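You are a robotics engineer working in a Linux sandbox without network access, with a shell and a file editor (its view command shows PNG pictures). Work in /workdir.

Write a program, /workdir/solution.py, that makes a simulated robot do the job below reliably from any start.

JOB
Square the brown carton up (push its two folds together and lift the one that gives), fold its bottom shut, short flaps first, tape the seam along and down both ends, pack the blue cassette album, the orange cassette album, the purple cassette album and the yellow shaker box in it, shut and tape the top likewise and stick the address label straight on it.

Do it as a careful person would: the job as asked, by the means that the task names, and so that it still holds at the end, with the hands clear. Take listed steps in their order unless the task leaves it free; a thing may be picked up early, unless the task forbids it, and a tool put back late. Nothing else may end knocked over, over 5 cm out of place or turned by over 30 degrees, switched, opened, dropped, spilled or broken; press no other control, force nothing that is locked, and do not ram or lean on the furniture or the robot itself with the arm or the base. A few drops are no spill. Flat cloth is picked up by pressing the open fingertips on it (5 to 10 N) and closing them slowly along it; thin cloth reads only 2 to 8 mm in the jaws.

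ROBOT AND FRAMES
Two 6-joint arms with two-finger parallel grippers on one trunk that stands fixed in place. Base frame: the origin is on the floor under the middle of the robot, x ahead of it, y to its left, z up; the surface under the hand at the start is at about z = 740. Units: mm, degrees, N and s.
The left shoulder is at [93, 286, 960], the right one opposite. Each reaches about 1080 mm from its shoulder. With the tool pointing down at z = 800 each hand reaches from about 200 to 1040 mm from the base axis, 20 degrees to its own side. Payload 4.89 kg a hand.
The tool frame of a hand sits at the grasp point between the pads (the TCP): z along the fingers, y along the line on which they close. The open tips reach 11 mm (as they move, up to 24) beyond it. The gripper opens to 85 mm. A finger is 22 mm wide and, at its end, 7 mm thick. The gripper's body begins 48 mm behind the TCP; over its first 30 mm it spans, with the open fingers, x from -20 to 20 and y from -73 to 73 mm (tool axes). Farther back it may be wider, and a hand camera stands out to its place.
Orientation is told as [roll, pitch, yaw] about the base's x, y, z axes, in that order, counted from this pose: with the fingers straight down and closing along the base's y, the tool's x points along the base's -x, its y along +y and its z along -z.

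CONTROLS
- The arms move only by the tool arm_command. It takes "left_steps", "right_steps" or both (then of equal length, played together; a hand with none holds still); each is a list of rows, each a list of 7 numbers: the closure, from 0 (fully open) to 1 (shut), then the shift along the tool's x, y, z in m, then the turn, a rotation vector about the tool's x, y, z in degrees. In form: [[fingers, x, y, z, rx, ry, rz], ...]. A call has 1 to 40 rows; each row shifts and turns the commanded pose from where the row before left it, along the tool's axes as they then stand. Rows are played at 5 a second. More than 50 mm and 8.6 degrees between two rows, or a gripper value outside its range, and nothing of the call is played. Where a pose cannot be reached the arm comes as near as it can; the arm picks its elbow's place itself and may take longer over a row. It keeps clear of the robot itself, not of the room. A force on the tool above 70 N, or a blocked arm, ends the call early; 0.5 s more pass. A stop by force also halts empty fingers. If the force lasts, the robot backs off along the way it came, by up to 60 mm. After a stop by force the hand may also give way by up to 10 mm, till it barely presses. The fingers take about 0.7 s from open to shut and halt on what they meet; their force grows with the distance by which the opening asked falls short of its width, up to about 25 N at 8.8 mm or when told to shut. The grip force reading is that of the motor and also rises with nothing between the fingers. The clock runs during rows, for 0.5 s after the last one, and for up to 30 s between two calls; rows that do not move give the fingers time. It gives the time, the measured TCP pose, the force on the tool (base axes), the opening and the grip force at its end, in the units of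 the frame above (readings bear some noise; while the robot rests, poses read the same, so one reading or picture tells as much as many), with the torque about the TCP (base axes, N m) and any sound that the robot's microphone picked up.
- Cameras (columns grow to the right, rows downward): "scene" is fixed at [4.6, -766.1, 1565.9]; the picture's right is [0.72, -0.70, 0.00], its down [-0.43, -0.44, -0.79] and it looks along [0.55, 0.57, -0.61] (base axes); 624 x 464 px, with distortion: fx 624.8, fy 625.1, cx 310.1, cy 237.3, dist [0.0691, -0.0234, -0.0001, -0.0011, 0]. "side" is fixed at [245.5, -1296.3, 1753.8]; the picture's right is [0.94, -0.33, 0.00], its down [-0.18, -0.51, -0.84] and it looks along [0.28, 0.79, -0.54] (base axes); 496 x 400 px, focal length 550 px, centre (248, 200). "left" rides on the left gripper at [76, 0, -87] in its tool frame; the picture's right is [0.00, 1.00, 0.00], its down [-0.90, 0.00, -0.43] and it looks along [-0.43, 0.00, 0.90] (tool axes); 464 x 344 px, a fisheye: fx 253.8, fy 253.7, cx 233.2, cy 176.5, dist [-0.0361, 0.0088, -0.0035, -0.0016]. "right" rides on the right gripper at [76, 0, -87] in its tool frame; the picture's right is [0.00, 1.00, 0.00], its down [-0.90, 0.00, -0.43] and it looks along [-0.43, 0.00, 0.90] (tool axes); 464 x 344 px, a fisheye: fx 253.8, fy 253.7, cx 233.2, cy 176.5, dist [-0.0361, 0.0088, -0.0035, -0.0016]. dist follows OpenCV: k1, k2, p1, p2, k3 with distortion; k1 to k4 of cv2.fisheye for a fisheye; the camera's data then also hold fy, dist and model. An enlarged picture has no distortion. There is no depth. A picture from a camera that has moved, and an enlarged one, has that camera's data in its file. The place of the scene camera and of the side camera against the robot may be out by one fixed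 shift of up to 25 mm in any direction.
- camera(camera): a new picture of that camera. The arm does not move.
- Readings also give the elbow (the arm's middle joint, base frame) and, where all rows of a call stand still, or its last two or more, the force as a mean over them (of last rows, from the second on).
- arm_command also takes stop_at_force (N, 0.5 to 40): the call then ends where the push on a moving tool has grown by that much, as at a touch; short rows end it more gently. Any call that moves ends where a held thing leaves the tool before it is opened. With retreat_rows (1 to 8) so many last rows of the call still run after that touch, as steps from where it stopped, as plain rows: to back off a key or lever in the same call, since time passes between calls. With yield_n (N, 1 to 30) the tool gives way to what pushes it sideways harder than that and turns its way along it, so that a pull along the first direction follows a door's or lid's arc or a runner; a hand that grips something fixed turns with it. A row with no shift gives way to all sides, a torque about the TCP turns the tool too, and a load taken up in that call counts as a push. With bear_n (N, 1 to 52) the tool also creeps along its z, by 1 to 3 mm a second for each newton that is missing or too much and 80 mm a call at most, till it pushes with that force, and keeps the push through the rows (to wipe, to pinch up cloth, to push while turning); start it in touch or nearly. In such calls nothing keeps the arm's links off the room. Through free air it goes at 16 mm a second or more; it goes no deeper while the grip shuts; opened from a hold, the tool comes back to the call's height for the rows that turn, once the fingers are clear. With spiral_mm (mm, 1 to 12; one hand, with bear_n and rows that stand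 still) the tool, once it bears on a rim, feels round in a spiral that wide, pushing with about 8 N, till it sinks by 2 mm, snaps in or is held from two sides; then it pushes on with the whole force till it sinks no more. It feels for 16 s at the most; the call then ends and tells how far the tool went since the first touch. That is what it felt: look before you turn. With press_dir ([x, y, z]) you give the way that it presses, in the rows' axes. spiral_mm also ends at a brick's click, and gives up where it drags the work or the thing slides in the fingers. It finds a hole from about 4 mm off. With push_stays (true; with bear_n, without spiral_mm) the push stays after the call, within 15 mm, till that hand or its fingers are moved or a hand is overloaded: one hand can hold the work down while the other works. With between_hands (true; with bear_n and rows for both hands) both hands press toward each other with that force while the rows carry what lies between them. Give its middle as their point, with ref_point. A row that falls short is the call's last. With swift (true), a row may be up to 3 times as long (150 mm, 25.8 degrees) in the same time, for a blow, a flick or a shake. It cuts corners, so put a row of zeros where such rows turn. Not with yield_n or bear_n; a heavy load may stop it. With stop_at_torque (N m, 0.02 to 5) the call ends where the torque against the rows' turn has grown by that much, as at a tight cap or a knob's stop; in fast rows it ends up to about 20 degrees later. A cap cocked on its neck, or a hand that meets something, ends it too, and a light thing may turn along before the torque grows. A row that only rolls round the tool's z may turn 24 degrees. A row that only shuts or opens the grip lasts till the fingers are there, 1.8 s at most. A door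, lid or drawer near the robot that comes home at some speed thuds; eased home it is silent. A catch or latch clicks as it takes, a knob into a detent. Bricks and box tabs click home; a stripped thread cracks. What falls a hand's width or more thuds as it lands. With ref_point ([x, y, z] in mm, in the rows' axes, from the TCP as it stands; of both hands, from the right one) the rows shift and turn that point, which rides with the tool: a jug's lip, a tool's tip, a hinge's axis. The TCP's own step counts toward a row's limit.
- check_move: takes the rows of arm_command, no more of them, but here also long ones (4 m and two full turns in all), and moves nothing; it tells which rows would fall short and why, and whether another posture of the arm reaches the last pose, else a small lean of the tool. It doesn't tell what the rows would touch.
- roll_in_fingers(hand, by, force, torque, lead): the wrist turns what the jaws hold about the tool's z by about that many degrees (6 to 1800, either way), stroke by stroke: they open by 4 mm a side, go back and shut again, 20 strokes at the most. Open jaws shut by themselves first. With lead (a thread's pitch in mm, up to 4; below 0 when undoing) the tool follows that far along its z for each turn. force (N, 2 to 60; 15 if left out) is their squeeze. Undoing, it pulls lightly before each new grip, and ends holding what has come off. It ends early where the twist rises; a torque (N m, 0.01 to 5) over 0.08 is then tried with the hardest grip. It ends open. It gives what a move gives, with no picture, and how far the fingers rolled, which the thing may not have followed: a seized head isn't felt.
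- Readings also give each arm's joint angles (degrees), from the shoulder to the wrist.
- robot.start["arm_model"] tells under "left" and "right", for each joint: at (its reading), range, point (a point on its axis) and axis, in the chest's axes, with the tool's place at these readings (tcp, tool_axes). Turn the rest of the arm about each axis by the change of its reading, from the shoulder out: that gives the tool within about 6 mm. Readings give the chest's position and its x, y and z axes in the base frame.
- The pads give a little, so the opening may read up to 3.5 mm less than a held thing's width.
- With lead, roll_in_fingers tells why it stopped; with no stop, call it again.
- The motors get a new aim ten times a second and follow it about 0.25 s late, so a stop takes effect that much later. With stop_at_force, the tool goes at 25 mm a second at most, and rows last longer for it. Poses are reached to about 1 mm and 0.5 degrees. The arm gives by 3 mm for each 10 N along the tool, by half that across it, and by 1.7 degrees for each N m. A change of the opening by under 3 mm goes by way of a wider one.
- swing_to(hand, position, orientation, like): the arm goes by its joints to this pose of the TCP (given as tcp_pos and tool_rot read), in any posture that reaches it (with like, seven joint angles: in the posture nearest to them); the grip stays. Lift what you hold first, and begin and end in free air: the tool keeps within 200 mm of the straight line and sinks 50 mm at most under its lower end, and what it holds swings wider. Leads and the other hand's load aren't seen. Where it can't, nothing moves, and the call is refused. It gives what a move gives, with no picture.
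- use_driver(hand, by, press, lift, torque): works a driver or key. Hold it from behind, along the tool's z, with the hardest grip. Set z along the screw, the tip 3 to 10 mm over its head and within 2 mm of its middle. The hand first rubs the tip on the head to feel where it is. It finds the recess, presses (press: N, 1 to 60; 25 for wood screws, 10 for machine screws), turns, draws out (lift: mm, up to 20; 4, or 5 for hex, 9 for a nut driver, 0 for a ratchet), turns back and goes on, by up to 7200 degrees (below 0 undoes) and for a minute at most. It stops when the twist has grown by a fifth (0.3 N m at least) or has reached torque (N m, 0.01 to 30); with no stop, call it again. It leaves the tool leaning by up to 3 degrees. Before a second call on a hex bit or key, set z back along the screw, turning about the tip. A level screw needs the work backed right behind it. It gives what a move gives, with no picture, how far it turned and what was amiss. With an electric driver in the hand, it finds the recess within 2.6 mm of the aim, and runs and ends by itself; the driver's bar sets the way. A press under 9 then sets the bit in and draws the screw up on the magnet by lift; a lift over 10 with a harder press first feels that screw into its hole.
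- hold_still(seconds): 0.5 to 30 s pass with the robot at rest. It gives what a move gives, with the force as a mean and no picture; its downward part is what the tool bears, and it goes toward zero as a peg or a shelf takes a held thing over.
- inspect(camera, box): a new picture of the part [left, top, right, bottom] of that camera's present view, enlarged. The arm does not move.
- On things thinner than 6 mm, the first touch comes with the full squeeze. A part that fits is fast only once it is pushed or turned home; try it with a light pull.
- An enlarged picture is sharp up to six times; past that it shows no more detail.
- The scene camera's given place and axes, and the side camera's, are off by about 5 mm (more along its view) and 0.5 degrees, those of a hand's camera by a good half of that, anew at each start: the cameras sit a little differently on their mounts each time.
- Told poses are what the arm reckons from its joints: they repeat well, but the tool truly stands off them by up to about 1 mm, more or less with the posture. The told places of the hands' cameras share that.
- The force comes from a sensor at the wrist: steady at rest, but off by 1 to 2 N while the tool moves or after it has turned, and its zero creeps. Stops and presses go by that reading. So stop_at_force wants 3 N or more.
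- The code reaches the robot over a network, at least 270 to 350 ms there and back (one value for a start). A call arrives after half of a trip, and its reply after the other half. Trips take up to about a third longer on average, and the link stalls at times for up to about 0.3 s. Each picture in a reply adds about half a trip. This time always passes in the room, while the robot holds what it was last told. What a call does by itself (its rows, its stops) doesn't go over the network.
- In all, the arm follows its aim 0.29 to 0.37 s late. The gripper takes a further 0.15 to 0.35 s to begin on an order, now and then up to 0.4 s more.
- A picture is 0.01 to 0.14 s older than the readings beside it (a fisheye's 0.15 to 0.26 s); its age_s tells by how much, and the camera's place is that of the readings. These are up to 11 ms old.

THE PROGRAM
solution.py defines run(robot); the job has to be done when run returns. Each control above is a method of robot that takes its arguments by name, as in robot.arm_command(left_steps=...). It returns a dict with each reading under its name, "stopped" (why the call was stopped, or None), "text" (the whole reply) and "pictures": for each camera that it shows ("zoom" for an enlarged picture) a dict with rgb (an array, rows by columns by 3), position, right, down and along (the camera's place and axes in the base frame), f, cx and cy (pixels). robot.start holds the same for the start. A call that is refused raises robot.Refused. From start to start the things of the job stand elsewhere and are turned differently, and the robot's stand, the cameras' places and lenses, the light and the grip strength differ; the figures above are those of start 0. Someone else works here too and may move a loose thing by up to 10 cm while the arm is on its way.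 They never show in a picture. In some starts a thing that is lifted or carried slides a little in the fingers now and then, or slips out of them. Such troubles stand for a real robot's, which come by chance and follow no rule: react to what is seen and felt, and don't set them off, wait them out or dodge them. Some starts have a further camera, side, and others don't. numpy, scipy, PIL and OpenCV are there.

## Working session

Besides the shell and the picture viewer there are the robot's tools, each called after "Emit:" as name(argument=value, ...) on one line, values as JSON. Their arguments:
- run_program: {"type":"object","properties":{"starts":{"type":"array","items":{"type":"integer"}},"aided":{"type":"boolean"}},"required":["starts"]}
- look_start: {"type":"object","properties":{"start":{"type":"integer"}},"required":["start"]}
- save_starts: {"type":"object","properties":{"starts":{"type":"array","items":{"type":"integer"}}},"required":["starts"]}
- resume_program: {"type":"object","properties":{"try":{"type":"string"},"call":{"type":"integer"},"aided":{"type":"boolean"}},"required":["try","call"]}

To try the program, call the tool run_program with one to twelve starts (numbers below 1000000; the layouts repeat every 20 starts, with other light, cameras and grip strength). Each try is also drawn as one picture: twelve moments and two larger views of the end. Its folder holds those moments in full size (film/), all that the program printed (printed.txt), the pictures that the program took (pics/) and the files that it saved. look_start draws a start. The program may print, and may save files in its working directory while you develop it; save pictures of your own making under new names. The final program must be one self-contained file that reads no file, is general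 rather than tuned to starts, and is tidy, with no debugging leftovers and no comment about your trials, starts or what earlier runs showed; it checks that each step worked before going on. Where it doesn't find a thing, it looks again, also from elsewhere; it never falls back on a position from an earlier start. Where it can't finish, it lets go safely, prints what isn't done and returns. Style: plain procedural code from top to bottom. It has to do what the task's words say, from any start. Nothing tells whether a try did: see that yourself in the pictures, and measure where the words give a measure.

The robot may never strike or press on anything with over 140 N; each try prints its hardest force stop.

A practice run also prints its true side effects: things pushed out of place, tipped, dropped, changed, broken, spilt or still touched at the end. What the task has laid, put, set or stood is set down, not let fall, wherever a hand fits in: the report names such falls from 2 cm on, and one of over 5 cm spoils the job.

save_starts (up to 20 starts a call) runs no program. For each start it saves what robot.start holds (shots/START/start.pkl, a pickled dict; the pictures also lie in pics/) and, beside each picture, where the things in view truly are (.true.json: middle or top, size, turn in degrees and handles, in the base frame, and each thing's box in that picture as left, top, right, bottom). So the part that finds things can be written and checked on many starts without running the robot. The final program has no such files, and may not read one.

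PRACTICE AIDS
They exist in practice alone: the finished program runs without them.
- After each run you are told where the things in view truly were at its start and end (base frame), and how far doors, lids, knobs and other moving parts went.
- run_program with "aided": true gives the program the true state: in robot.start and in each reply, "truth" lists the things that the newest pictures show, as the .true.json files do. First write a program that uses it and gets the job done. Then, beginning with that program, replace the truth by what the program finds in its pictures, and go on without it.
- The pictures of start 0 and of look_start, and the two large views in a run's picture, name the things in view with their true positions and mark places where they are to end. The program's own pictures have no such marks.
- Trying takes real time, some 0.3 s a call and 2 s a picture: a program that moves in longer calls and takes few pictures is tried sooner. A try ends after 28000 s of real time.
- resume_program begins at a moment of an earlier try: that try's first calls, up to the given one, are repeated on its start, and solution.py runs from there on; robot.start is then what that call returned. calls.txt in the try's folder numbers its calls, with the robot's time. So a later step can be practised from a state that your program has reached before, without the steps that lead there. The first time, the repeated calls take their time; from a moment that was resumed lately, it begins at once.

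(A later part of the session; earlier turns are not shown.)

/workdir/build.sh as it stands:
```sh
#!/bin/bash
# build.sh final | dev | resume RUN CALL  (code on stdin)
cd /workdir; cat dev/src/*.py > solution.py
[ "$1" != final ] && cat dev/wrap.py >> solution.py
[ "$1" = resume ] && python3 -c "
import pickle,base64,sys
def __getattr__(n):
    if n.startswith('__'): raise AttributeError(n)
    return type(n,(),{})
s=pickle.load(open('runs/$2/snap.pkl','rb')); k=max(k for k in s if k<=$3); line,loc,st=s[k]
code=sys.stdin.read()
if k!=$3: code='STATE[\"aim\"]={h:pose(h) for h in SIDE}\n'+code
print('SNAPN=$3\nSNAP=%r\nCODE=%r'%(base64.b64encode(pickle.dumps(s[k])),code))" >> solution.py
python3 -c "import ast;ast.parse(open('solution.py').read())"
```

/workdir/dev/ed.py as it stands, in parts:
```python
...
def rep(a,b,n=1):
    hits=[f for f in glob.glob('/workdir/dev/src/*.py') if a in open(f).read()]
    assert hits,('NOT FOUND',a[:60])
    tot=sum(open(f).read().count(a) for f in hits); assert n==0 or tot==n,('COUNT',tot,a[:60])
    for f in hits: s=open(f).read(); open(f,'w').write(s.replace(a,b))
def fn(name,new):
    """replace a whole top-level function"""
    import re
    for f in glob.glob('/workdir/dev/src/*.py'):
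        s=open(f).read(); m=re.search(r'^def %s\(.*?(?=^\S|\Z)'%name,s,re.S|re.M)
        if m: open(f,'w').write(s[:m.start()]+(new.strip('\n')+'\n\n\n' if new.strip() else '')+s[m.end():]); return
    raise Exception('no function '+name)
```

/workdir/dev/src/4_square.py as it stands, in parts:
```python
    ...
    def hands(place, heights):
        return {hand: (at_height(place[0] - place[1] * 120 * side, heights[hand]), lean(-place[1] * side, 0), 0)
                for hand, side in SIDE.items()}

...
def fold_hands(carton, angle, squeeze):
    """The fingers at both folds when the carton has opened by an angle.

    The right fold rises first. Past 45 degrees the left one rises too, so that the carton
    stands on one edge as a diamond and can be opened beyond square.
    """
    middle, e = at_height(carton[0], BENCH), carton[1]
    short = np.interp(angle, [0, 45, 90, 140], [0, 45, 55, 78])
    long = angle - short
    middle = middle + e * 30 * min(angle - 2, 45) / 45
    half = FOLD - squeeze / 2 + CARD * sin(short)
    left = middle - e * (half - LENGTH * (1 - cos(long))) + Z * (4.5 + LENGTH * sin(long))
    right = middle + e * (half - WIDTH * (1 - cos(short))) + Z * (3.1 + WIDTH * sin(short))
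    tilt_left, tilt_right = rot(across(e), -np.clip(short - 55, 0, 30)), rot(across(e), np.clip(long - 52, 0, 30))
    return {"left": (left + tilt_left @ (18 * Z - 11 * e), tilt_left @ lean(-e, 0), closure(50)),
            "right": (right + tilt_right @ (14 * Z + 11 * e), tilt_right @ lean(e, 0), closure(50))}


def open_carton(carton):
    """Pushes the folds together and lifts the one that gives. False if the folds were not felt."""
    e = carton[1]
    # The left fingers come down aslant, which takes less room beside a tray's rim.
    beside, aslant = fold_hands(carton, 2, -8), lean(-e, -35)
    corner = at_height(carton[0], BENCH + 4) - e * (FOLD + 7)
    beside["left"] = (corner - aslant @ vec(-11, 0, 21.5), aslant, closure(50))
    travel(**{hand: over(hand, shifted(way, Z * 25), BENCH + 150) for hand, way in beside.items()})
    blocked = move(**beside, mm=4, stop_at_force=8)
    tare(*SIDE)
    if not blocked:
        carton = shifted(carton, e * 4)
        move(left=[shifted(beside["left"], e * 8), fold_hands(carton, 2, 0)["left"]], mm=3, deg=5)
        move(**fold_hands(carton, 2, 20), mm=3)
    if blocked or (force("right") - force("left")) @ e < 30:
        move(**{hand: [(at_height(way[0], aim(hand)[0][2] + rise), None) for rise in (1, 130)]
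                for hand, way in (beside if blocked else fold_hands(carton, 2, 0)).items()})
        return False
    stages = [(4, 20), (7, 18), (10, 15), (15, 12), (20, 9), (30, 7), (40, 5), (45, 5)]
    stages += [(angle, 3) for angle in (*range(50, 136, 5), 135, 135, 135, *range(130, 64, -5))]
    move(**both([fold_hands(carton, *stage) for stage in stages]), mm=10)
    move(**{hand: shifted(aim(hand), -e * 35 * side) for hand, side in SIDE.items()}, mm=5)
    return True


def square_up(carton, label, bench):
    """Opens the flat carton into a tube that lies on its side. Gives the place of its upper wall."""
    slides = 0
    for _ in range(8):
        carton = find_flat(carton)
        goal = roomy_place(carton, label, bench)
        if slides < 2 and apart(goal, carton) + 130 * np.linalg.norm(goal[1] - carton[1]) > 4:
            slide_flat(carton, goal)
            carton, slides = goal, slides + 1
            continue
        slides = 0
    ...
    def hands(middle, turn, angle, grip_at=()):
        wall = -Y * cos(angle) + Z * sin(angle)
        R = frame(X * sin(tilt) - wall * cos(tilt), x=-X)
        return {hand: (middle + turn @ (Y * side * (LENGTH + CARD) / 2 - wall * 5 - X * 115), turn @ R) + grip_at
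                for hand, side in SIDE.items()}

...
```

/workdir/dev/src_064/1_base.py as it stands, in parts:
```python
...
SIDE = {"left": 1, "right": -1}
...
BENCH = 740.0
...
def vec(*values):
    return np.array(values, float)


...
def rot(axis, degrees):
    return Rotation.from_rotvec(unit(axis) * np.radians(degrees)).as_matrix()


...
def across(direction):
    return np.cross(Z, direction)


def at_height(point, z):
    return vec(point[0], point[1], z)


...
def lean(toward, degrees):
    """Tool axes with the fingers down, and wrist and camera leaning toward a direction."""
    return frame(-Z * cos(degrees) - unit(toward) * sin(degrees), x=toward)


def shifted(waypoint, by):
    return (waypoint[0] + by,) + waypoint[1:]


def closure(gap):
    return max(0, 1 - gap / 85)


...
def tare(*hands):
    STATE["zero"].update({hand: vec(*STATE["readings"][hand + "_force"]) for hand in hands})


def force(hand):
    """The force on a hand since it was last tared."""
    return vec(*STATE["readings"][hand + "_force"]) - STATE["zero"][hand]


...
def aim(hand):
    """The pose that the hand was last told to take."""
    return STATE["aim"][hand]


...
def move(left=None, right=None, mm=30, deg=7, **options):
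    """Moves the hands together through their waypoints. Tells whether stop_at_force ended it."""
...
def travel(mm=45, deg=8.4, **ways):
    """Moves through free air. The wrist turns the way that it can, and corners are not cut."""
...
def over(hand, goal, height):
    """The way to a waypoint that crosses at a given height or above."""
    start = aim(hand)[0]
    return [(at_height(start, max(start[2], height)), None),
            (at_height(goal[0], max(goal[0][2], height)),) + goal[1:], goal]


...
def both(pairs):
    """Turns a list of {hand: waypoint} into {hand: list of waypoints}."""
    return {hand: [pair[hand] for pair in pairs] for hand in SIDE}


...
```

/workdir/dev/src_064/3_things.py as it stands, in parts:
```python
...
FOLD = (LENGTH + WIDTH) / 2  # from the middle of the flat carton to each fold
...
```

Emit:
resume_program(try="070_start110", call=40, aided=true)

```text
start 110: the program ran to its end; ended at 98 s after 13 calls; force stops 0; side effects: to carton back is still touched; to carton left is still touched; picture: runs/073_start110/film.png
truly, at the start (base frame, mm): brown carton middle [633.0, 189.0, 742.0], turned -89.0 degrees; blue cassette album middle [646.0, 544.0, 780.0], turned 142.0 degrees; brown carton inside top [591.0, 188.0, 821.0], turned -89.0 degrees; orange cassette album middle [603.0, 483.0, 780.0], turned 144.0 degrees; purple cassette album middle [560.0, 423.0, 780.0], turned 146.0 degrees; yellow shaker box middle [684.0, 613.0, 778.0], turned 148.0 degrees; address label middle [576.0, -169.0, 819.0], turned -90.0 degrees; order tray middle [623.0, 511.0, 746.0], turned 144.0 degrees; brown carton back bottom flap middle [548.0, 32.0, 751.0], turned to 0.0 degrees (shut 90.0, open 0.0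); brown carton left bottom flap middle [549.0, 225.0, 748.0], turned to 0.0 degrees (shut 90.0, open 0.0); brown carton back wall middle [636.0, 34.0, 751.0], turned to 178.0 degrees (shut 90.0, open 0.0); brown carton front bottom flap middle [546.0, 187.0, 742.0], turned to 0.0 degrees (shut 90.0, open 0.0); brown carton left wall middle [633.0, 226.0, 748.0], turned to 2.0 degrees (shut 90.0, open 0.0); label feeder middle [602.0, -169.0, 781.0], turned -90.0 degrees; brown carton back top flap middle [724.0, 35.0, 751.0], turned to 0.0 degrees (shut 90.0, open 0.0); brown carton left top flap middle [716.0, 228.0, 748.0], turned to 0.0 degrees (shut 90.0, open 0.0)
truly, at the end (base frame, mm): brown carton middle [644.0, 197.0, 742.0], turned -93.0 degrees; blue cassette album middle [646.0, 544.0, 780.0], turned 142.0 degrees; orange cassette album middle [603.0, 483.0, 780.0], turned 144.0 degrees; purple cassette album middle [560.0, 423.0, 780.0], turned 146.0 degrees; yellow shaker box middle [684.0, 613.0, 778.0], turned 148.0 degrees; address label middle [576.0, -169.0, 819.0], turned -90.0 degrees; brown carton left wall middle [646.0, 237.0, 765.0], turned to 14.5 degrees (shut 90.0, open 0.0); brown carton right wall middle [634.0, 6.0, 761.0], turned to 14.5 degrees (shut 90.0, open 0.0); label feeder middle [602.0, -169.0, 781.0], turned -90.0 degrees; brown carton left top flap middle [730.0, 233.0, 765.0], turned to 0.0 degrees (shut 90.0, open 0.0); brown carton left bottom flap middle [562.0, 242.0, 765.0], turned to 0.0 degrees (shut 90.0, open 0.0); brown carton right bottom flap middle [551.0, 11.0, 761.0], turned to 0.0 degrees (shut 90.0, open 0.0); brown carton back wall middle [636.0, 47.0, 784.0], turned to 165.5 degrees (shut 90.0, open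 0.0); brown carton right top flap middle [718.0, 2.0, 761.0], turned to 0.0 degrees (shut 90.0, open 0.0); brown carton back bottom flap middle [549.0, 52.0, 784.0], turned to 0.0 degrees (shut 90.0, open 0.0); brown carton back top flap middle [724.0, 43.0, 784.0], turned to 0.0 degrees (shut 90.0, open 0.0)
truly, parts that move: brown carton back bottom flap turns from 90 (shut) to 0 (open) degrees: 0 at the start, 0 to 0 on the way, 0 at the end; brown carton left bottom flap turns from 90 (shut) to 0 (open) degrees: 0 at the start, 0 to 0 on the way, 0 at the end; brown carton back wall turns from 90 (shut) to 0 (open) degrees: 178 at the start, 165.5 to 178 on the way, 165.5 at the end; brown carton front bottom flap turns from 90 (shut) to 0 (open) degrees: 0 at the start, 0 to 0 on the way, 0 at the end; brown carton left wall turns from 90 (shut) to 0 (open) degrees: 2 at the start, 2 to 14.5 on the way, 14.5 at the end; brown carton back top flap turns from 90 (shut) to 0 (open) degrees: 0 at the start, 0 to 0 on the way, 0 at the end; brown carton left top flap turns from 90 (shut) to 0 (open) degrees: 0 at the start, 0 to 0 on the way, 0 at the end; brown carton right wall turns from 90 (shut) to 0 (open) degrees: 2 at the start, 2 to 14.5 on the way, 14.5 at the end
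[ 0.7 31.   0.8] [ -3.6 -31.5   3.4] [650.7 326.5 763.5] [629.  -79.2 763.2] [0.1, 1.5, -92.8] [0.1, 1.3, 87.0] [('left wall', 2.0, 748.0), ('right wall', 2.0, 744.0)]
(2, 20) [ 2.3 31.7  0.2] [ -2.4 -33.4   4. ] [('right wall', 2.0, 744.0), ('left wall', 2.0, 749.0)]
(4, 20) [ 0.9 33.6  1.5] [ -2.7 -32.6   0.3] [('right wall', 2.8, 746.0), ('left wall', 2.8, 749.0)]
(7, 18) [ 1.3 30.6  0.5] [ -1.7 -29.4   0.3] [('left wall', 6.1, 754.0), ('right wall', 6.1, 750.0)]
(10, 15) [ 1.3 26.3 -0.4] [ -2.7 -25.2   1.7] [('left wall', 9.6, 759.0), ('right wall', 9.6, 755.0)]
(15, 12) [ 0.8 20.7  0.9] [ -1.7 -20.5   1.6] [('left wall', 14.5, 765.0), ('right wall', 14.5, 761.0)]
calls 47 clock 97.1
```

```bash
cd /workdir && python3 - <<'E'
import sys; sys.path.insert(0,'dev')
from ed import *
rep('''    The right fold rises first. Past 45 degrees the left one rises too, so that the carton
    stands on one edge as a diamond and can be opened beyond square.
''','''    The right fold rises first. Its fingers lean over it to bear on the upper layer: a push on the
    lower one holds the carton flat. Past 45 degrees the left fold rises too, so that the carton
    stands on one edge as a diamond and can be opened beyond square.
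''')
rep('''    tilt_left, tilt_right = rot(across(e), -np.clip(short - 55, 0, 30)), rot(across(e), np.clip(long - 52, 0, 30))
''','''    tilt_left = rot(across(e), -np.clip(short - 55, 0, 30))
    tilt_right = rot(across(e), np.clip(long - 52, 0, 30) - np.interp(angle, [15, 45], [15, 0]))
''')
fn('open_carton','''def open_carton(carton):
    """Pushes the folds together and lifts the one that gives. False if they are not felt or do not give."""
    def squeeze():
        return (force("right") - force("left")) @ e / 2

    def lift_off(hands):
        move(**{hand: [(at_height(way[0], aim(hand)[0][2] + rise), None) for rise in (1, 130)]
                for hand, way in hands.items()})

    e = carton[1]
    # The left fingers come down aslant, which takes less room beside a tray's rim.
    beside, aslant = fold_hands(carton, 2, -8), lean(-e, -35)
    corner = at_height(carton[0], BENCH + 4) - e * (FOLD + 7)
    beside["left"] = (corner - aslant @ vec(-11, 0, 21.5), aslant, closure(50))
    travel(**{hand: over(hand, shifted(way, Z * 25), BENCH + 150) for hand, way in beside.items()})
    if move(**beside, mm=4, stop_at_force=8):
        lift_off(beside)
        return False
    tare(*SIDE)
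    carton = shifted(carton, e * 4)
    move(left=[shifted(beside["left"], e * 8), fold_hands(carton, 2, 0)["left"]], mm=3, deg=5)
    rising = [fold_hands(carton, *stage) for stage in ((2, 20), (4, 20), (7, 18), (10, 15), (15, 12), (20, 9), (30, 7))]
    move(**rising[0], mm=3)
    felt = squeeze() > 15
    if felt:
        move(**both(rising[1:]), mm=10)
    if not felt or squeeze() > 21:
        move(**both(rising[::-1] if felt else rising[:1]), mm=10)
        lift_off(fold_hands(carton, 2, 0))
        return False
    stages = [(40, 5), (45, 5)] + [(angle, 3) for angle in (*range(50, 136, 5), 135, 135, 135, *range(130, 64, -5))]
    move(**both([fold_hands(carton, *stage) for stage in stages]), mm=10)
    move(**{hand: shifted(aim(hand), -e * 35 * side) for hand, side in SIDE.items()}, mm=5)
    return True
''')
rep('''    felt = squeeze() > 15
    if felt:
        move(**both(rising[1:]), mm=10)
    if not felt or squeeze() > 21:
        move(**both(rising[::-1] if felt else rising[:1]), mm=10)
        lift_off(fold_hands(carton, 2, 0))
        return False
''','''    if squeeze() < 15:
        lift_off(fold_hands(carton, 2, 0))
        return False
    move(**both(rising[1:]), mm=10)
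    if squeeze() > 21:
        move(**both(rising[::-1]), mm=10)
        lift_off(fold_hands(carton, 2, 0))
        return False
''')
E
sed -n 55,120p dev/src/4_square.py; cat dev/sum.sh; sed -n 1,40p dev/wrap.py | cut -c1-220
```

```text
    move(**hands(goal, dict.fromkeys(SIDE, BENCH + 60)), mm=20)


def fold_hands(carton, angle, squeeze):
    """The fingers at both folds when the carton has opened by an angle.

    The right fold rises first. Its fingers lean over it to bear on the upper layer: a push on the
    lower one holds the carton flat. Past 45 degrees the left fold rises too, so that the carton
    stands on one edge as a diamond and can be opened beyond square.
    """
    middle, e = at_height(carton[0], BENCH), carton[1]
    short = np.interp(angle, [0, 45, 90, 140], [0, 45, 55, 78])
    long = angle - short
    middle = middle + e * 30 * min(angle - 2, 45) / 45
    half = FOLD - squeeze / 2 + CARD * sin(short)
    left = middle - e * (half - LENGTH * (1 - cos(long))) + Z * (4.5 + LENGTH * sin(long))
    right = middle + e * (half - WIDTH * (1 - cos(short))) + Z * (3.1 + WIDTH * sin(short))
    tilt_left = rot(across(e), -np.clip(short - 55, 0, 30))
    tilt_right = rot(across(e), np.clip(long - 52, 0, 30) - np.interp(angle, [15, 45], [15, 0]))
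    return {"left": (left + tilt_left @ (18 * Z - 11 * e), tilt_left @ lean(-e, 0), closure(50)),
            "right": (right + tilt_right @ (14 * Z + 11 * e), tilt_right @ lean(e, 0), closure(50))}


def open_carton(carton):
    """Pushes the folds together and lifts the one that gives. False if they are not felt or do not give."""
    def squeeze():
        return (force("right") - force("left")) @ e / 2

    def lift_off(hands):
        move(**{hand: [(at_height(way[0], aim(hand)[0][2] + rise), None) for rise in (1, 130)]
                for hand, way in hands.items()})

    e = carton[1]
    # The left fingers come down aslant, which takes less room beside a tray's rim.
    beside, aslant = fold_hands(carton, 2, -8), lean(-e, -35)
    corner = at_height(carton[0], BENCH + 4) - e * (FOLD + 7)
    beside["left"] = (corner - aslant @ vec(-11, 0, 21.5), aslant, closure(50))
    travel(**{hand: over(hand, shifted(way, Z * 25), BENCH + 150) for hand, way in beside.items()})
    if move(**beside, mm=4, stop_at_force=8):
        lift_off(beside)
        return False
    tare(*SIDE)
    carton = shifted(carton, e * 4)
    move(left=[shifted(beside["left"], e * 8), fold_hands(carton, 2, 0)["left"]], mm=3, deg=5)
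    rising = [fold_hands(carton, *stage) for stage in ((2, 20), (4, 20), (7, 18), (10, 15), (15, 12), (20, 9), (30, 7))]
    move(**rising[0], mm=3)
    if squeeze() < 15:
        lift_off(fold_hands(carton, 2, 0))
        return False
    move(**both(rising[1:]), mm=10)
    if squeeze() > 21:
        move(**both(rising[::-1]), mm=10)
        lift_off(fold_hands(carton, 2, 0))
        return False
    stages = [(40, 5), (45, 5)] + [(angle, 3) for angle in (*range(50, 136, 5), 135, 135, 135, *range(130, 64, -5))]
    move(**both([fold_hands(carton, *stage) for stage in stages]), mm=10)
    move(**{hand: shifted(aim(hand), -e * 35 * side) for hand, side in SIDE.items()}, mm=5)
    return True


def square_up(carton, label, bench):
    """Opens the flat carton into a tube that lies on its side. Gives the place of its upper wall."""
    slides = 0
    for _ in range(8):
        carton = find_flat(carton)
        goal = roomy_place(carton, label, bench)
#!/bin/bash
# one line per run: checks, stops, label error, biggest force
for r in "$@"; do echo "${r#runs/} still:$(grep IS_STILL $r/log.txt | awk '{printf substr($2,1,1)}') taped:$(grep IS_TAPED $r/log.txt | awk '{printf substr($2,1,1)}') packed:$(grep IS_PACKED $r/log.txt | awk '{printf substr($2,1,1)}') none:$(grep 'LOC.*NONE' $r/log.txt | grep -v flat | awk '{printf "%s%s,",$2,$3}') left:$(grep 'held thing left' $r/log.txt | awk '{printf "%s@%s,",$1,$3}') $(grep 'LOC stuck' $r/log.txt | tail -1 | cut -c19-) maxF:$(python3 -c "
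import re,sys
b=(0,)
for l in open('$r/log.txt'):
    for m in re.findall(r'F\[(.*?)\]',l):
        b=max(b,(round(sum(float(x)**2 for x in m.split())**.5),l.split()[2]))
print(*b)")"; done

# ---------------------------------------------------------------- dev only
import sys, pickle, traceback, base64, copy
np.set_printoptions(precision=1, suppress=True, linewidth=200)
DEV = dict(n=0, log=[], T={}, snap={}, line=0)
def LOG(*a): DEV['log'].append(' '.join(str(x) for x in a))
def small(loc):
    out = {}
    for k, v in loc.items():
        try:
            if k not in ('robot', 'bench', 'pics', 'pic') and len(pickle.dumps(v)) < 5000: out[k] = copy.deepcopy(v)
        except Exception: pass
    return out
def where():
    f = sys._getframe(2); out = []; loc = {}
    while f:
        n = f.f_code.co_name
        if n in (JOB, 'run', '<module>'):
            loc.update(small(f.f_locals))
            if f.f_lineno != DEV['line']: DEV['line'] = f.f_lineno; LOG('== after call', DEV['n'], 'line', f.f_lineno, out[-1:])
            break
        if n not in ('move', 'travel', 'look', 'picture', 'grip', '<listcomp>', 'g'): out.append('%s:%d' % (n, f.f_lineno)); loc.update(small(f.f_locals))
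        f = f.f_back
    DEV['snap'][DEV['n']] = (DEV['line'], loc, small({k: v for k, v in STATE.items() if k != 'readings'}))
    return '<'.join(out[:2])
_call = call
def call(control, **k):
    w = where(); q0 = {h: STATE['readings'][h + '_joint angles'] for h in SIDE}; r = _call(control, **k); DEV['n'] += 1
    if control == 'arm_command': DEV.setdefault('trace', []).append((DEV['n'], w, q0, k, r['stopped']))
    if control == 'camera':
        for t in r.get('truth') or []: DEV['T'][t['name']] = dict(t, n=DEV['n'])
    if control == 'arm_command':
        LOG(DEV['n'], '%.0fs' % r['clock'], w, *['%s%s F%s o%.1f g%.0f' % (h[0], np.int32(np.round(r[h + '_tcp_pos'])), vec(*r[h + '_force']), opening(h), r[h + '_grasp_force']) for h in SIDE if h + '_steps' in k],
            *[l[:150] for l in r['text'].splitlines() if re.match('heard|stopped|.*out of reach', l)])
    elif control == 'camera': LOG(DEV['n'], 'pic', k['camera'], w)
    return r
def true_place(name):
    T = {k: t for k, t in DEV['T'].items() if t['n'] > DEV['n'] - 2 or DEV['n'] < 25}; c = lambda n: vec(*T[n]['centre']); B = 'brown carton'
    if name == 'flat carton': return c(B) + 77 * heading(T[B]['yaw']), T[B]['yaw']
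    if name == 'opened carton': return c(B + ' back wall'), T[B]['yaw']
```

```bash
cd /workdir && ./build.sh final && awk 'length>120{print FILENAME": "FNR}' solution.py; wc -l solution.py; ./build.sh dev; timeout 500 python3 dev/env.py runs/070_* 2>&1 | tail -30 | cut -c1-200
```

```text
1429 solution.py
start108 turn_over r feeder w2 7; pick_label r handle palm -3; stick_label r feeder w2 20; stick_label r handle F 18
start109 pick_label r handle palm 2
start110 
start113 turn_over r feeder w2 9; pick_label r handle palm 2; stick_label r feeder F 16
start114 pick_label r handle palm 2
start116 turn_over r feeder w2 20; pick_label r handle palm 2
start119 turn_over r feeder w2 8; pick_label r handle palm -2; stick_label r handle F 24
start121 turn_over r feeder F 2; pick_label r handle palm 0; stick_label r feeder F 14
```

Emit:
run_program(starts=[110,122,123,124,125,126])

```text
start 110: the program ran to its end; ended at 980 s after 367 calls; force stops 0; side effects: none; picture: runs/074_start110/film.png
truly, at the start (base frame, mm): brown carton middle [633.0, 189.0, 742.0], turned -89.0 degrees; blue cassette album middle [646.0, 544.0, 780.0], turned 142.0 degrees; brown carton inside top [591.0, 188.0, 821.0], turned -89.0 degrees; orange cassette album middle [603.0, 483.0, 780.0], turned 144.0 degrees; purple cassette album middle [560.0, 423.0, 780.0], turned 146.0 degrees; yellow shaker box middle [684.0, 613.0, 778.0], turned 148.0 degrees; address label middle [576.0, -169.0, 819.0], turned -90.0 degrees; order tray middle [623.0, 511.0, 746.0], turned 144.0 degrees; brown carton back bottom flap middle [548.0, 32.0, 751.0], turned to 0.0 degrees (shut 90.0, open 0.0); brown carton left bottom flap middle [549.0, 225.0, 748.0], turned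 to 0.0 degrees (shut 90.0, open 0.0); brown carton back wall middle [636.0, 34.0, 751.0], turned to 178.0 degrees (shut 90.0, open 0.0); brown carton front bottom flap middle [546.0, 187.0, 742.0], turned to 0.0 degrees (shut 90.0, open 0.0); brown carton left wall middle [633.0, 226.0, 748.0], turned to 2.0 degrees (shut 90.0, open 0.0); label feeder middle [602.0, -169.0, 781.0], turned -90.0 degrees; brown carton back top flap middle [724.0, 35.0, 751.0], turned to 0.0 degrees (shut 90.0, open 0.0); brown carton left top flap middle [716.0, 228.0, 748.0], turned to 0.0 degrees (shut 90.0, open 0.0)
truly, at the end (base frame, mm): brown carton middle [591.0, 22.0, 790.0], turned 152.0 degrees; blue cassette album middle [697.0, 42.0, 783.0], turned 62.0 degrees; brown carton inside top [629.0, 92.0, 748.0], turned 152.0 degrees; orange cassette album middle [549.0, 122.0, 783.0], turned 62.0 degrees; purple cassette album middle [604.0, 96.0, 781.0], turned 62.0 degrees; address label middle [589.0, 71.0, 841.0], turned -118.0 degrees; red tape gun middle [653.0, -303.0, 773.0], turned 4.0 degrees; brown carton right top flap middle [560.0, 129.0, 834.0], turned to 89.7 degrees (shut 90.0, open 0.0); order tray middle [623.0, 511.0, 746.0], turned 144.0 degrees; brown carton back top flap middle [647.0, 128.0, 838.0], turned to 89.7 degrees (shut 90.0, open 0.0); brown carton right wall middle [525.0, 147.0, 790.0], turned to 89.7 degrees (shut 90.0, open 0.0); label feeder middle [602.0, -169.0, 781.0], turned -90.0 degrees; packing tray middle [662.0, -240.0, 744.0], turned -90.0 degrees; brown carton back wall middle [665.0, 162.0, 790.0], turned to 90.3 degrees (shut 90.0, open 0.0); brown carton front top flap middle [610.0, 57.0, 838.0], turned to 89.8 degrees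 (shut 90.0, open 0.0)
truly, parts that move: brown carton back bottom flap turns from 90 (shut) to 0 (open) degrees: 0 at the start, -0.6 to 90.1 on the way, 90 at the end; brown carton left bottom flap turns from 90 (shut) to 0 (open) degrees: 0 at the start, -0.7 to 90 on the way, 89.7 at the end; brown carton back wall turns from 90 (shut) to 0 (open) degrees: 178 at the start, 54.3 to 178 on the way, 90.3 at the end; brown carton front bottom flap turns from 90 (shut) to 0 (open) degrees: 0 at the start, -6.6 to 90.3 on the way, 90 at the end; brown carton left wall turns from 90 (shut) to 0 (open) degrees: 2 at the start, 2 to 125.7 on the way, 89.7 at the end; brown carton back top flap turns from 90 (shut) to 0 (open) degrees: 0 at the start, -1.6 to 90.3 on the way, 89.7 at the end; brown carton left top flap turns from 90 (shut) to 0 (open) degrees: 0 at the start, 0 to 90.9 on the way, 89.7 at the end; brown carton front top flap turns from 90 (shut) to 0 (open) degrees: 0 at the start, 0 to 90.3 on the way, 89.8 at the end
calls 367 clock 979.4

start 122: the program ran to its end; ended at 953 s after 360 calls; force stops 0; side effects: none; picture: runs/074_start122/film.png
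truly, at the start (base frame, mm): brown carton middle [623.0, 153.0, 742.0], turned -95.0 degrees; blue cassette album middle [748.0, 418.0, 780.0], turned 82.0 degrees; brown carton inside top [582.0, 156.0, 821.0], turned -95.0 degrees; orange cassette album middle [675.0, 425.0, 780.0], turned 84.0 degrees; purple cassette album middle [601.0, 432.0, 780.0], turned 86.0 degrees; yellow shaker box middle [827.0, 420.0, 778.0], turned 88.0 degrees; address label middle [558.0, -251.0, 819.0], turned -87.0 degrees; brown carton back bottom flap middle [523.0, 5.0, 751.0], turned to 0.0 degrees (shut 90.0, open 0.0); brown carton back wall middle [611.0, -2.0, 751.0], turned to 178.0 degrees (shut 90.0, open 0.0); brown carton right bottom flap middle [524.0, -32.0, 744.0], turned to -0.0 degrees (shut 90.0, open 0.0); brown carton right wall middle [608.0, -40.0, 744.0], turned to 2.0 degrees (shut 90.0, open 0.0); brown carton back top flap middle [698.0, -9.0, 751.0], turned to 0.0 degrees (shut 90.0, open 0.0); brown carton right top flap middle [691.0, -46.0, 744.0], turned to -0.0 degrees (shut 90.0, open 0.0); brown carton front bottom flap middle [536.0, 160.0, 742.0], turned to 0.0 degrees (shut 90.0, open 0.0); brown carton left bottom flap middle [543.0, 197.0, 748.0], turned to 0.0 degrees (shut 90.0, open 0.0); brown carton left wall middle [627.0, 190.0, 748.0], turned to 2.0 degrees (shut 90.0, open 0.0)
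truly, at the end (base frame, mm): brown carton middle [596.0, -9.0, 790.0], turned 152.0 degrees; blue cassette album middle [704.0, 13.0, 783.0], turned 62.0 degrees; brown carton inside top [633.0, 61.0, 748.0], turned 152.0 degrees; orange cassette album middle [551.0, 94.0, 783.0], turned 63.0 degrees; purple cassette album middle [608.0, 64.0, 781.0], turned 62.0 degrees; yellow shaker box middle [659.0, 49.0, 780.0], turned 152.0 degrees; address label middle [595.0, 41.0, 841.0], turned -116.0 degrees; red tape gun middle [638.0, -387.0, 773.0], turned 2.0 degrees; label feeder middle [584.0, -250.0, 781.0], turned -87.0 degrees; packing tray middle [647.0, -319.0, 744.0], turned -87.0 degrees; order tray middle [709.0, 422.0, 746.0], turned 84.0 degrees; brown carton right top flap middle [564.0, 98.0, 834.0], turned to 89.7 degrees (shut 90.0, open 0.0); brown carton right wall middle [529.0, 116.0, 790.0], turned to 89.8 degrees (shut 90.0, open 0.0); brown carton back top flap middle [651.0, 97.0, 838.0], turned to 89.8 degrees (shut 90.0, open 0.0); brown carton back wall middle [669.0, 132.0, 790.0], turned to 90.2 degrees (shut 90.0, open 0.0)
truly, parts that move: brown carton back bottom flap turns from 90 (shut) to 0 (open) degrees: 0 at the start, -0.5 to 90.3 on the way, 90 at the end; brown carton back wall turns from 90 (shut) to 0 (open) degrees: 178 at the start, 54.5 to 178 on the way, 90.2 at the end; brown carton right bottom flap turns from 90 (shut) to 0 (open) degrees: -0 at the start, -0.1 to 90 on the way, 89.7 at the end; brown carton right wall turns from 90 (shut) to 0 (open) degrees: 2 at the start, 2 to 125.5 on the way, 89.8 at the end; brown carton back top flap turns from 90 (shut) to 0 (open) degrees: 0 at the start, -1.9 to 90.3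 on the way, 89.8 at the end; brown carton right top flap turns from 90 (shut) to 0 (open) degrees: -0 at the start, -1.5 to 90.8 on the way, 89.7 at the end; brown carton front bottom flap turns from 90 (shut) to 0 (open) degrees: 0 at the start, -7 to 90.3 on the way, 90 at the end; brown carton left bottom flap turns from 90 (shut) to 0 (open) degrees: 0 at the start, -0.2 to 90 on the way, 89.7 at the end
calls 360 clock 953.3

start 123: the program ran to its end; ended at 990 s after 359 calls; force stops 0; side effects: none; picture: runs/074_start123/film.png
truly, at the start (base frame, mm): brown carton middle [678.0, 125.0, 742.0], turned -92.0 degrees; blue cassette album middle [730.0, 383.0, 780.0], turned -7.0 degrees; brown carton inside top [636.0, 127.0, 821.0], turned -92.0 degrees; orange cassette album middle [736.0, 457.0, 780.0], turned -5.0 degrees; purple cassette album middle [742.0, 531.0, 780.0], turned -3.0 degrees; yellow shaker box middle [733.0, 305.0, 778.0], turned -1.0 degrees; address label middle [616.0, -229.0, 819.0], turned -89.0 degrees; order tray middle [733.0, 423.0, 746.0], turned -5.0 degrees; brown carton back bottom flap middle [584.0, -26.0, 751.0], turned to 0.0 degrees (shut 90.0, open 0.0); brown carton right bottom flap middle [586.0, -63.0, 744.0], turned to -0.0 degrees (shut 90.0, open 0.0); label feeder middle [642.0, -228.0, 781.0], turned -89.0 degrees; brown carton back wall middle [671.0, -29.0, 751.0], turned to 178.0 degrees (shut 90.0, open 0.0); brown carton right wall middle [670.0, -67.0, 744.0], turned to 2.0 degrees (shut 90.0, open 0.0); brown carton back top flap middle [759.0, -33.0, 751.0], turned to 0.0 degrees (shut 90.0, open 0.0); brown carton right top flap middle [753.0, -70.0, 744.0],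 turned to -0.0 degrees (shut 90.0, open 0.0); brown carton front bottom flap middle [590.0, 129.0, 742.0], turned to 0.0 degrees (shut 90.0, open 0.0)
truly, at the end (base frame, mm): brown carton middle [594.0, -18.0, 790.0], turned 152.0 degrees; blue cassette album middle [701.0, 3.0, 783.0], turned -119.0 degrees; brown carton inside top [631.0, 52.0, 748.0], turned 152.0 degrees; orange cassette album middle [552.0, 83.0, 783.0], turned -117.0 degrees; purple cassette album middle [608.0, 56.0, 781.0], turned -118.0 degrees; yellow shaker box middle [658.0, 40.0, 780.0], turned 62.0 degrees; address label middle [596.0, 30.0, 840.0], turned -114.0 degrees; label feeder middle [643.0, -228.0, 781.0], turned -89.0 degrees; red tape gun middle [692.0, -366.0, 773.0], turned 0.0 degrees; brown carton right top flap middle [563.0, 89.0, 834.0], turned to 89.7 degrees (shut 90.0, open 0.0); packing tray middle [704.0, -299.0, 744.0], turned -89.0 degrees; order tray middle [733.0, 423.0, 746.0], turned -5.0 degrees; brown carton right wall middle [529.0, 107.0, 790.0], turned to 90.2 degrees (shut 90.0, open 0.0); brown carton back top flap middle [651.0, 87.0, 838.0], turned to 89.7 degrees (shut 90.0, open 0.0); brown carton back wall middle [669.0, 122.0, 790.0], turned to 89.8 degrees (shut 90.0, open 0.0)
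truly, parts that move: brown carton back bottom flap turns from 90 (shut) to 0 (open) degrees: 0 at the start, -1.1 to 90.3 on the way, 90 at the end; brown carton right bottom flap turns from 90 (shut) to 0 (open) degrees: -0 at the start, -1.8 to 90.1 on the way, 89.7 at the end; brown carton back wall turns from 90 (shut) to 0 (open) degrees: 178 at the start, 54.4 to 178 on the way, 89.8 at the end; brown carton right wall turns from 90 (shut) to 0 (open) degrees: 2 at the start, 2 to 125.6 on the way, 90.2 at the end; brown carton back top flap turns from 90 (shut) to 0 (open) degrees: 0 at the start, -1.8 to 90.3 on the way, 89.7 at the end; brown carton right top flap turns from 90 (shut) to 0 (open) degrees: -0 at the start, -1.2 to 90.7 on the way, 89.7 at the end; brown carton front bottom flap turns from 90 (shut) to 0 (open) degrees: 0 at the start, -4 to 90.3 on the way, 90 at the end; brown carton left bottom flap turns from 90 (shut) to 0 (open) degrees: 0 at the start, -0.3 to 90.2 on the way, 89.7 at the end
calls 359 clock 989.6

start 124: the program ran to its end; ended at 1020 s after 395 calls; force stops 0; side effects: none; picture: runs/074_start124/film.png
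truly, at the start (base frame, mm): brown carton middle [628.0, 69.0, 742.0], turned -94.0 degrees; blue cassette album middle [639.0, 325.0, 780.0], turned -83.0 degrees; brown carton inside top [586.0, 72.0, 821.0], turned -94.0 degrees; orange cassette album middle [712.0, 336.0, 780.0], turned -81.0 degrees; purple cassette album middle [785.0, 348.0, 780.0], turned -79.0 degrees; yellow shaker box middle [563.0, 303.0, 778.0], turned -77.0 degrees; address label middle [559.0, -272.0, 819.0], turned -92.0 degrees; brown carton back wall middle [617.0, -85.0, 751.0], turned to 178.0 degrees (shut 90.0, open 0.0); brown carton back top flap middle [705.0, -91.0, 751.0], turned to 0.0 degrees (shut 90.0, open 0.0); label feeder middle [585.0, -273.0, 781.0], turned -92.0 degrees; brown carton back bottom flap middle [530.0, -80.0, 751.0], turned to 0.0 degrees (shut 90.0, open 0.0); brown carton front top flap middle [715.0, 63.0, 742.0], turned to 0.0 degrees (shut 90.0, open 0.0); brown carton front bottom flap middle [540.0, 75.0, 742.0], turned to 0.0 degrees (shut 90.0, open 0.0); packing tray middle [642.0, -347.0, 744.0], turned -92.0 degrees; brown carton left wall middle [630.0, 107.0, 748.0], turned to 2.0 degrees (shut 90.0, open 0.0); brown carton left top flap middle [714.0, 101.0, 748.0], turned to 0.0 degrees (shut 90.0, open 0.0)
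truly, at the end (base frame, mm): brown carton middle [594.0, -57.0, 790.0], turned 152.0 degrees; brown carton inside top [631.0, 13.0, 748.0], turned 152.0 degrees; yellow shaker box middle [657.0, 1.0, 780.0], turned -27.0 degrees; address label middle [590.0, -10.0, 840.0], turned -118.0 degrees; label feeder middle [585.0, -273.0, 781.0], turned -92.0 degrees; red tape gun middle [629.0, -412.0, 773.0], turned -3.0 degrees; packing tray middle [642.0, -347.0, 744.0], turned -92.0 degrees; order tray middle [678.0, 331.0, 746.0], turned -81.0 degrees; brown carton right top flap middle [562.0, 50.0, 834.0], turned to 89.7 degrees (shut 90.0, open 0.0); brown carton right wall middle [527.0, 68.0, 790.0], turned to 88.9 degrees (shut 90.0, open 0.0)
truly, parts that move: brown carton back wall turns from 90 (shut) to 0 (open) degrees: 178 at the start, 54.9 to 178 on the way, 91.1 at the end; brown carton back top flap turns from 90 (shut) to 0 (open) degrees: 0 at the start, -1.9 to 90.3 on the way, 89.8 at the end; brown carton back bottom flap turns from 90 (shut) to 0 (open) degrees: 0 at the start, -0.3 to 90.1 on the way, 90 at the end; brown carton front top flap turns from 90 (shut) to 0 (open) degrees: 0 at the start, 0 to 90.3 on the way, 89.8 at the end; brown carton front bottom flap turns from 90 (shut) to 0 (open) degrees: 0 at the start, -6.6 to 90.3 on the way, 90 at the end; brown carton left wall turns from 90 (shut) to 0 (open) degrees: 2 at the start, 2 to 125.1 on the way, 88.9 at the end; brown carton left top flap turns from 90 (shut) to 0 (open) degrees: 0 at the start, 0 to 90.6 on the way, 89.7 at the end; brown carton left bottom flap turns from 90 (shut) to 0 (open) degrees: 0 at the start, -0.6 to 90 on the way, 89.7 at the end
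calls 395 clock 1020.3

start 125: the program ran to its end; ended at 931 s after 352 calls; force stops 0; side effects: none; picture: runs/074_start125/film.png
truly, at the start (base frame, mm): brown carton middle [626.0, 129.0, 742.0], turned -100.0 degrees; blue cassette album middle [620.0, 421.0, 780.0], turned 14.0 degrees; brown carton inside top [584.0, 136.0, 821.0], turned -100.0 degrees; orange cassette album middle [599.0, 492.0, 780.0], turned 16.0 degrees; purple cassette album middle [579.0, 563.0, 780.0], turned 18.0 degrees; yellow shaker box middle [651.0, 349.0, 778.0], turned 20.0 degrees; address label middle [552.0, -242.0, 819.0], turned -89.0 degrees; brown carton back wall middle [600.0, -24.0, 751.0], turned to 178.0 degrees (shut 90.0, open 0.0); brown carton back bottom flap middle [513.0, -9.0, 751.0], turned to 0.0 degrees (shut 90.0, open 0.0); label feeder middle [578.0, -242.0, 781.0], turned -89.0 degrees; brown carton back top flap middle [686.0, -39.0, 751.0], turned to 0.0 degrees (shut 90.0, open 0.0); order tray middle [609.0, 459.0, 746.0], turned 16.0 degrees; brown carton front bottom flap middle [539.0, 143.0, 742.0], turned to 0.0 degrees (shut 90.0, open 0.0); brown carton left wall middle [632.0, 166.0, 748.0], turned to 2.0 degrees (shut 90.0, open 0.0); brown carton left bottom flap middle [549.0, 180.0, 748.0], turned to 0.0 degrees (shut 90.0, open 0.0); brown carton front top flap middle [712.0, 114.0, 742.0], turned to 0.0 degrees (shut 90.0, open 0.0)
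truly, at the end (base frame, mm): brown carton middle [594.0, -18.0, 790.0], turned 152.0 degrees; blue cassette album middle [701.0, 7.0, 783.0], turned 62.0 degrees; orange cassette album middle [547.0, 85.0, 783.0], turned 63.0 degrees; purple cassette album middle [604.0, 52.0, 781.0], turned 63.0 degrees; yellow shaker box middle [656.0, 39.0, 780.0], turned 63.0 degrees; address label middle [592.0, 32.0, 840.0], turned -114.0 degrees; red tape gun middle [630.0, -381.0, 773.0], turned 0.0 degrees; label feeder middle [578.0, -242.0, 781.0], turned -89.0 degrees; order tray middle [609.0, 459.0, 746.0], turned 16.0 degrees; packing tray middle [638.0, -313.0, 744.0], turned -89.0 degrees; brown carton right top flap middle [561.0, 89.0, 834.0], turned to 89.7 degrees (shut 90.0, open 0.0); brown carton right wall middle [526.0, 107.0, 790.0], turned to 89.0 degrees (shut 90.0, open 0.0); brown carton back top flap middle [647.0, 89.0, 838.0], turned to 89.7 degrees (shut 90.0, open 0.0); brown carton back wall middle [665.0, 124.0, 790.0], turned to 91.0 degrees (shut 90.0, open 0.0)
truly, parts that move: brown carton back wall turns from 90 (shut) to 0 (open) degrees: 178 at the start, 54.7 to 178 on the way, 91 at the end; brown carton back bottom flap turns from 90 (shut) to 0 (open) degrees: 0 at the start, -0.2 to 90.3 on the way, 90 at the end; brown carton back top flap turns from 90 (shut) to 0 (open) degrees: 0 at the start, -0.9 to 90.3 on the way, 89.7 at the end; brown carton front bottom flap turns from 90 (shut) to 0 (open) degrees: 0 at the start, -7.3 to 90.2 on the way, 90 at the end; brown carton left wall turns from 90 (shut) to 0 (open) degrees: 2 at the start, 2 to 125.3 on the way, 89 at the end; brown carton left bottom flap turns from 90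 (shut) to 0 (open) degrees: 0 at the start, -0.6 to 90.2 on the way, 89.7 at the end; brown carton front top flap turns from 90 (shut) to 0 (open) degrees: 0 at the start, -1.7 to 90.3 on the way, 89.8 at the end; brown carton left top flap turns from 90 (shut) to 0 (open) degrees: 0 at the start, -0.8 to 90.4 on the way, 89.7 at the end
calls 352 clock 930.4

start 126: the program ran to its end; ended at 963 s after 378 calls; force stops 0; side effects: none; picture: runs/074_start126/film.png
truly, at the start (base frame, mm): brown carton middle [619.0, 26.0, 742.0], turned -82.0 degrees; blue cassette album middle [678.0, 311.0, 780.0], turned 106.0 degrees; brown carton inside top [578.0, 20.0, 821.0], turned -82.0 degrees; orange cassette album middle [608.0, 289.0, 780.0], turned 108.0 degrees; purple cassette album middle [537.0, 266.0, 780.0], turned 110.0 degrees; yellow shaker box middle [750.0, 345.0, 778.0], turned 112.0 degrees; address label middle [572.0, -323.0, 819.0], turned -88.0 degrees; order tray middle [640.0, 299.0, 746.0], turned 108.0 degrees; brown carton back bottom flap middle [556.0, -140.0, 751.0], turned to 0.0 degrees (shut 90.0, open 0.0); brown carton right bottom flap middle [565.0, -177.0, 744.0], turned to -0.0 degrees (shut 90.0, open 0.0); brown carton back wall middle [642.0, -127.0, 751.0], turned to 178.0 degrees (shut 90.0, open 0.0); label feeder middle [598.0, -322.0, 781.0], turned -88.0 degrees; brown carton front bottom flap middle [533.0, 13.0, 742.0], turned to 0.0 degrees (shut 90.0, open 0.0); brown carton left bottom flap middle [531.0, 51.0, 748.0], turned to 0.0 degrees (shut 90.0, open 0.0); brown carton back top flap middle [729.0, -115.0, 751.0], turned to 0.0 degrees (shut 90.0, open 0.0); brown carton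 left wall middle [614.0, 63.0, 748.0], turned to 2.0 degrees (shut 90.0, open 0.0)
truly, at the end (base frame, mm): brown carton middle [596.0, -69.0, 790.0], turned 152.0 degrees; blue cassette album middle [700.0, -49.0, 783.0], turned 62.0 degrees; brown carton inside top [633.0, 1.0, 748.0], turned 152.0 degrees; orange cassette album middle [550.0, 34.0, 783.0], turned 63.0 degrees; purple cassette album middle [608.0, 6.0, 781.0], turned 63.0 degrees; yellow shaker box middle [659.0, -9.0, 780.0], turned 153.0 degrees; address label middle [592.0, -18.0, 840.0], turned -117.0 degrees; label feeder middle [598.0, -322.0, 781.0], turned -88.0 degrees; red tape gun middle [648.0, -458.0, 773.0], turned 1.0 degrees; packing tray middle [659.0, -392.0, 744.0], turned -88.0 degrees; order tray middle [640.0, 299.0, 746.0], turned 108.0 degrees; brown carton right top flap middle [563.0, 41.0, 834.0], turned to 89.7 degrees (shut 90.0, open 0.0)
truly, parts that move: brown carton back bottom flap turns from 90 (shut) to 0 (open) degrees: 0 at the start, -1.5 to 90.3 on the way, 90 at the end; brown carton right bottom flap turns from 90 (shut) to 0 (open) degrees: -0 at the start, -0.4 to 90 on the way, 89.7 at the end; brown carton back wall turns from 90 (shut) to 0 (open) degrees: 178 at the start, 55.2 to 178 on the way, 92.5 at the end; brown carton front bottom flap turns from 90 (shut) to 0 (open) degrees: 0 at the start, -6 to 90.3 on the way, 90 at the end; brown carton left bottom flap turns from 90 (shut) to 0 (open) degrees: 0 at the start, -0.5 to 90.4 on the way, 89.7 at the end; brown carton back top flap turns from 90 (shut) to 0 (open) degrees: 0 at the start, -2.2 to 90.3 on the way, 89.8 at the end; brown carton left wall turns from 90 (shut) to 0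 (open) degrees: 2 at the start, 2 to 124.8 on the way, 87.5 at the end; brown carton right top flap turns from 90 (shut) to 0 (open) degrees: -0 at the start, -1.2 to 90.9 on the way, 89.7 at the end
calls 378 clock 962.9
```

```bash
cd /workdir && cat dev/env.py | cut -c1-240; ls dev/src; cat dev/src/8*.py
```

```text
"""replays trace.pkl of dev runs through the arm model: least clearance to bench, feeder, gun, leaflet per program line"""
import sys; sys.path.insert(0,'/workdir/dev')
from labelclear import *
from multiprocessing import Pool
def one(run):
    v=L[int(run.split('start')[-1])%20]; Rl=rot(Z,v[2]); lab=vec(v[0],v[1],0)
    boxes=[('feeder',lab+Rl@vec(26,0,781),Rl,vec(59,47,38)),('handle',lab+Rl@vec(-35,-112,773),Rl,vec(65,14,12)),('roll',lab+Rl@vec(95,-125,772),Rl,vec(55,55,27)),('bench',vec(v[0]-110+500,0,700),np.eye(3),vec(500,2000,40))]
    out={}
    for n,w,q0,k,stopped in pickle.load(open(run+'/trace.pkl','rb')):
        last=int(re.search(r'row (\d+)',stopped)[1]) if stopped else 99
        for h in SIDE:
            q=vec(*q0[h]); p,R=kin.fk(h,q)[:2]
            for r in k.get(h+'_steps',[])[:last]:
                p,R=p+R@vec(*r[1:4])*1000,R@Rotation.from_rotvec(np.radians(r[4:])).as_matrix(); q,_=kin.ik(h,p,R,q)
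                C=kin.caps(h,q); F=C['fore'][1]; C['F']=(F,F,68); nm=['F','w1','w2','w3','cam','box','palm']
                P=np.array([C[i][0]+(C[i][1]-C[i][0])*np.linspace(0,1,10)[:,None] for i in nm]); rad=np.array([C[i][2] for i in nm])
                for name,c,Rb,half in boxes:
                    g=np.linalg.norm(np.maximum(abs((P-c)@Rb)-half,0),axis=-1).min(1)-rad
                    for part in (slice(0,4),slice(4,7)):
                        key=(w.split(':')[0],h[0],name,part.start); val=(round(g[part].min()),nm[part][g[part].argmin()])
                        if val[0]<(25 if part.start==0 else 8): out[key]=min(out.get(key,val),val)
    return run[-8:]+' '+'; '.join('%s %s %s %s %d'%(*k[:3],v[1],v[0]) for k,v in out.items())
if __name__=='__main__':
    with Pool(4) as p: print('\n'.join(p.map(one,sys.argv[1:])))
1_base.py
2_vision.py
3_things.py
4_square.py
5_flaps.py
6_tape.py
7_pack.py
8_label.py
9_run.py
# ---------------------------------------------------------------- the label

THIRD = 38.0  # of the label's length; it bends between its thirds


def label_spot(carton):
    """On a long flap, and so far toward the robot that the wrist which lays the label stays off the feeder."""
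    return shifted(carton, carton[1] * 25 + across(carton[1]) * 38)


def label_axes(direction, slope, skew):
    """Along and normal to the label's raised end, and the axes of the tool that pinches it."""
    tilt = rot(across(direction), slope)
    return tilt @ direction, tilt @ Z, frame(tilt @ rot(Z, skew) @ direction, y=tilt @ Z)


def pick_label(guess, skew):
    """Raises the label's free end with the lower finger, pinches it and draws the label off the feeder."""
    for again in range(4):
        before, guess = again and guess, find("right", "label", guess, 220, turn=60, height=BENCH + 200)
        middle, direction = guess
        along, normal, R = label_axes(direction, 50, skew)
        side = across(direction)

        def at_end(slope, gap=34):
            end = middle - direction * THIRD / 2 - rot(side, slope) @ direction * THIRD
            return end + along * 12 - side * 14 - R[:, 2] * 24 + normal * gap / 2, R, closure(gap)

        travel(right=over("right", shifted(at_end(0), Z * 40 - direction * 20), BENCH + 220), mm=30)
        approach = [shifted(at_end(-2), -direction * 20), at_end(-2)]
        if is_still_there("right", "label", guess, before) and not move(right=approach, mm=5, stop_at_force=5):
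            # The shutting fingers bend it the rest of the way, before it can spring off the feeder.
            move(right=[at_end(12), at_end(25), shifted(at_end(25), -along * 2.5)], mm=3)
            grip(right=1)
            move(right=shifted(aim("right"), -along * 40), mm=4)
        move(right=shifted(aim("right"), Z * 90), mm=10)
        if 0.15 < opening("right") < 2:
            return
    raise RuntimeError("the label could not be gripped")


def stick_label(carton, skew):
    """Lays the label along the carton's top, far end first, and presses each third of it down."""
    middle, t = label_spot(carton)
    w = across(t)
    along, normal, R = label_axes(-t, 75, skew)
    tips = on_flap(middle - Z * CARD / 2, -t, frame(lean(-t - w, 30)[:, 2], x=-t), SHUT_TIPS)

    def holding(far_slope, middle_slope, gap=0):
        bend = middle - t * 1.5 * THIRD + Z + (rot(-w, far_slope) + rot(-w, middle_slope)) @ t * THIRD
        return bend - along * 26 + w * 14 - R[:, 2] * 24 + normal * gap / 2, R, closure(gap)

    start, above = aim("right")[0], shifted(holding(78, 77), Z * 25)
    travel(right=[(vec(max(start[0], 560), start[1], BENCH + 250), None),
                  (at_height(carton[0] + vec(20, -135, 0), BENCH + 250), R), above], mm=25)
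    move(right=[holding(*slopes) for slopes in ((78, 77), (78, 77), (60, 72), (40, 64), (20, 55), (0, 45))], mm=5)
    travel(left=over("left", tips(90, -THIRD, 20), BENCH + 200))
    hold_down(tips(90, -THIRD), 7)
    move(right=[holding(0, 45, gap) for gap in (4, 8, 12, 16, 16, 16)])
    move(right=shifted(aim("right"), -along * 30 - normal * 3), mm=3)
    move(right=shifted(aim("right"), Z * 60 - R[:, 2] * 40 - Y * 50), mm=15)
    for spot in (0, THIRD):
        move(left=tips(90, spot - THIRD, 12), mm=6)
        hold_down(tips(90, spot), 7)
    travel(left=tips(90, THIRD, 100), right=aside("right"))


def put_label_on(carton, guess):
    """Fetches the label, sticks it on and looks whether it sits straight."""
    skew = np.interp(guess[0][0], [405, 430], [74, 70])  # close to the robot the wrist has to stay off the arm
    travel(left=aside("left"))
    pick_label(guess, skew)
    carton = find_carton("left", "shut top", carton)
    travel(left=aside("left"))
    stick_label(carton, skew)
    carton = find_carton("left", "shut top", carton)
    stuck = find_carton("left", "stuck label", label_spot(carton))
    require(within(stuck[0], carton, 124, 90) and abs(stuck[1] @ carton[1]) > cos(6),
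            "the label is not straight on the carton")
```

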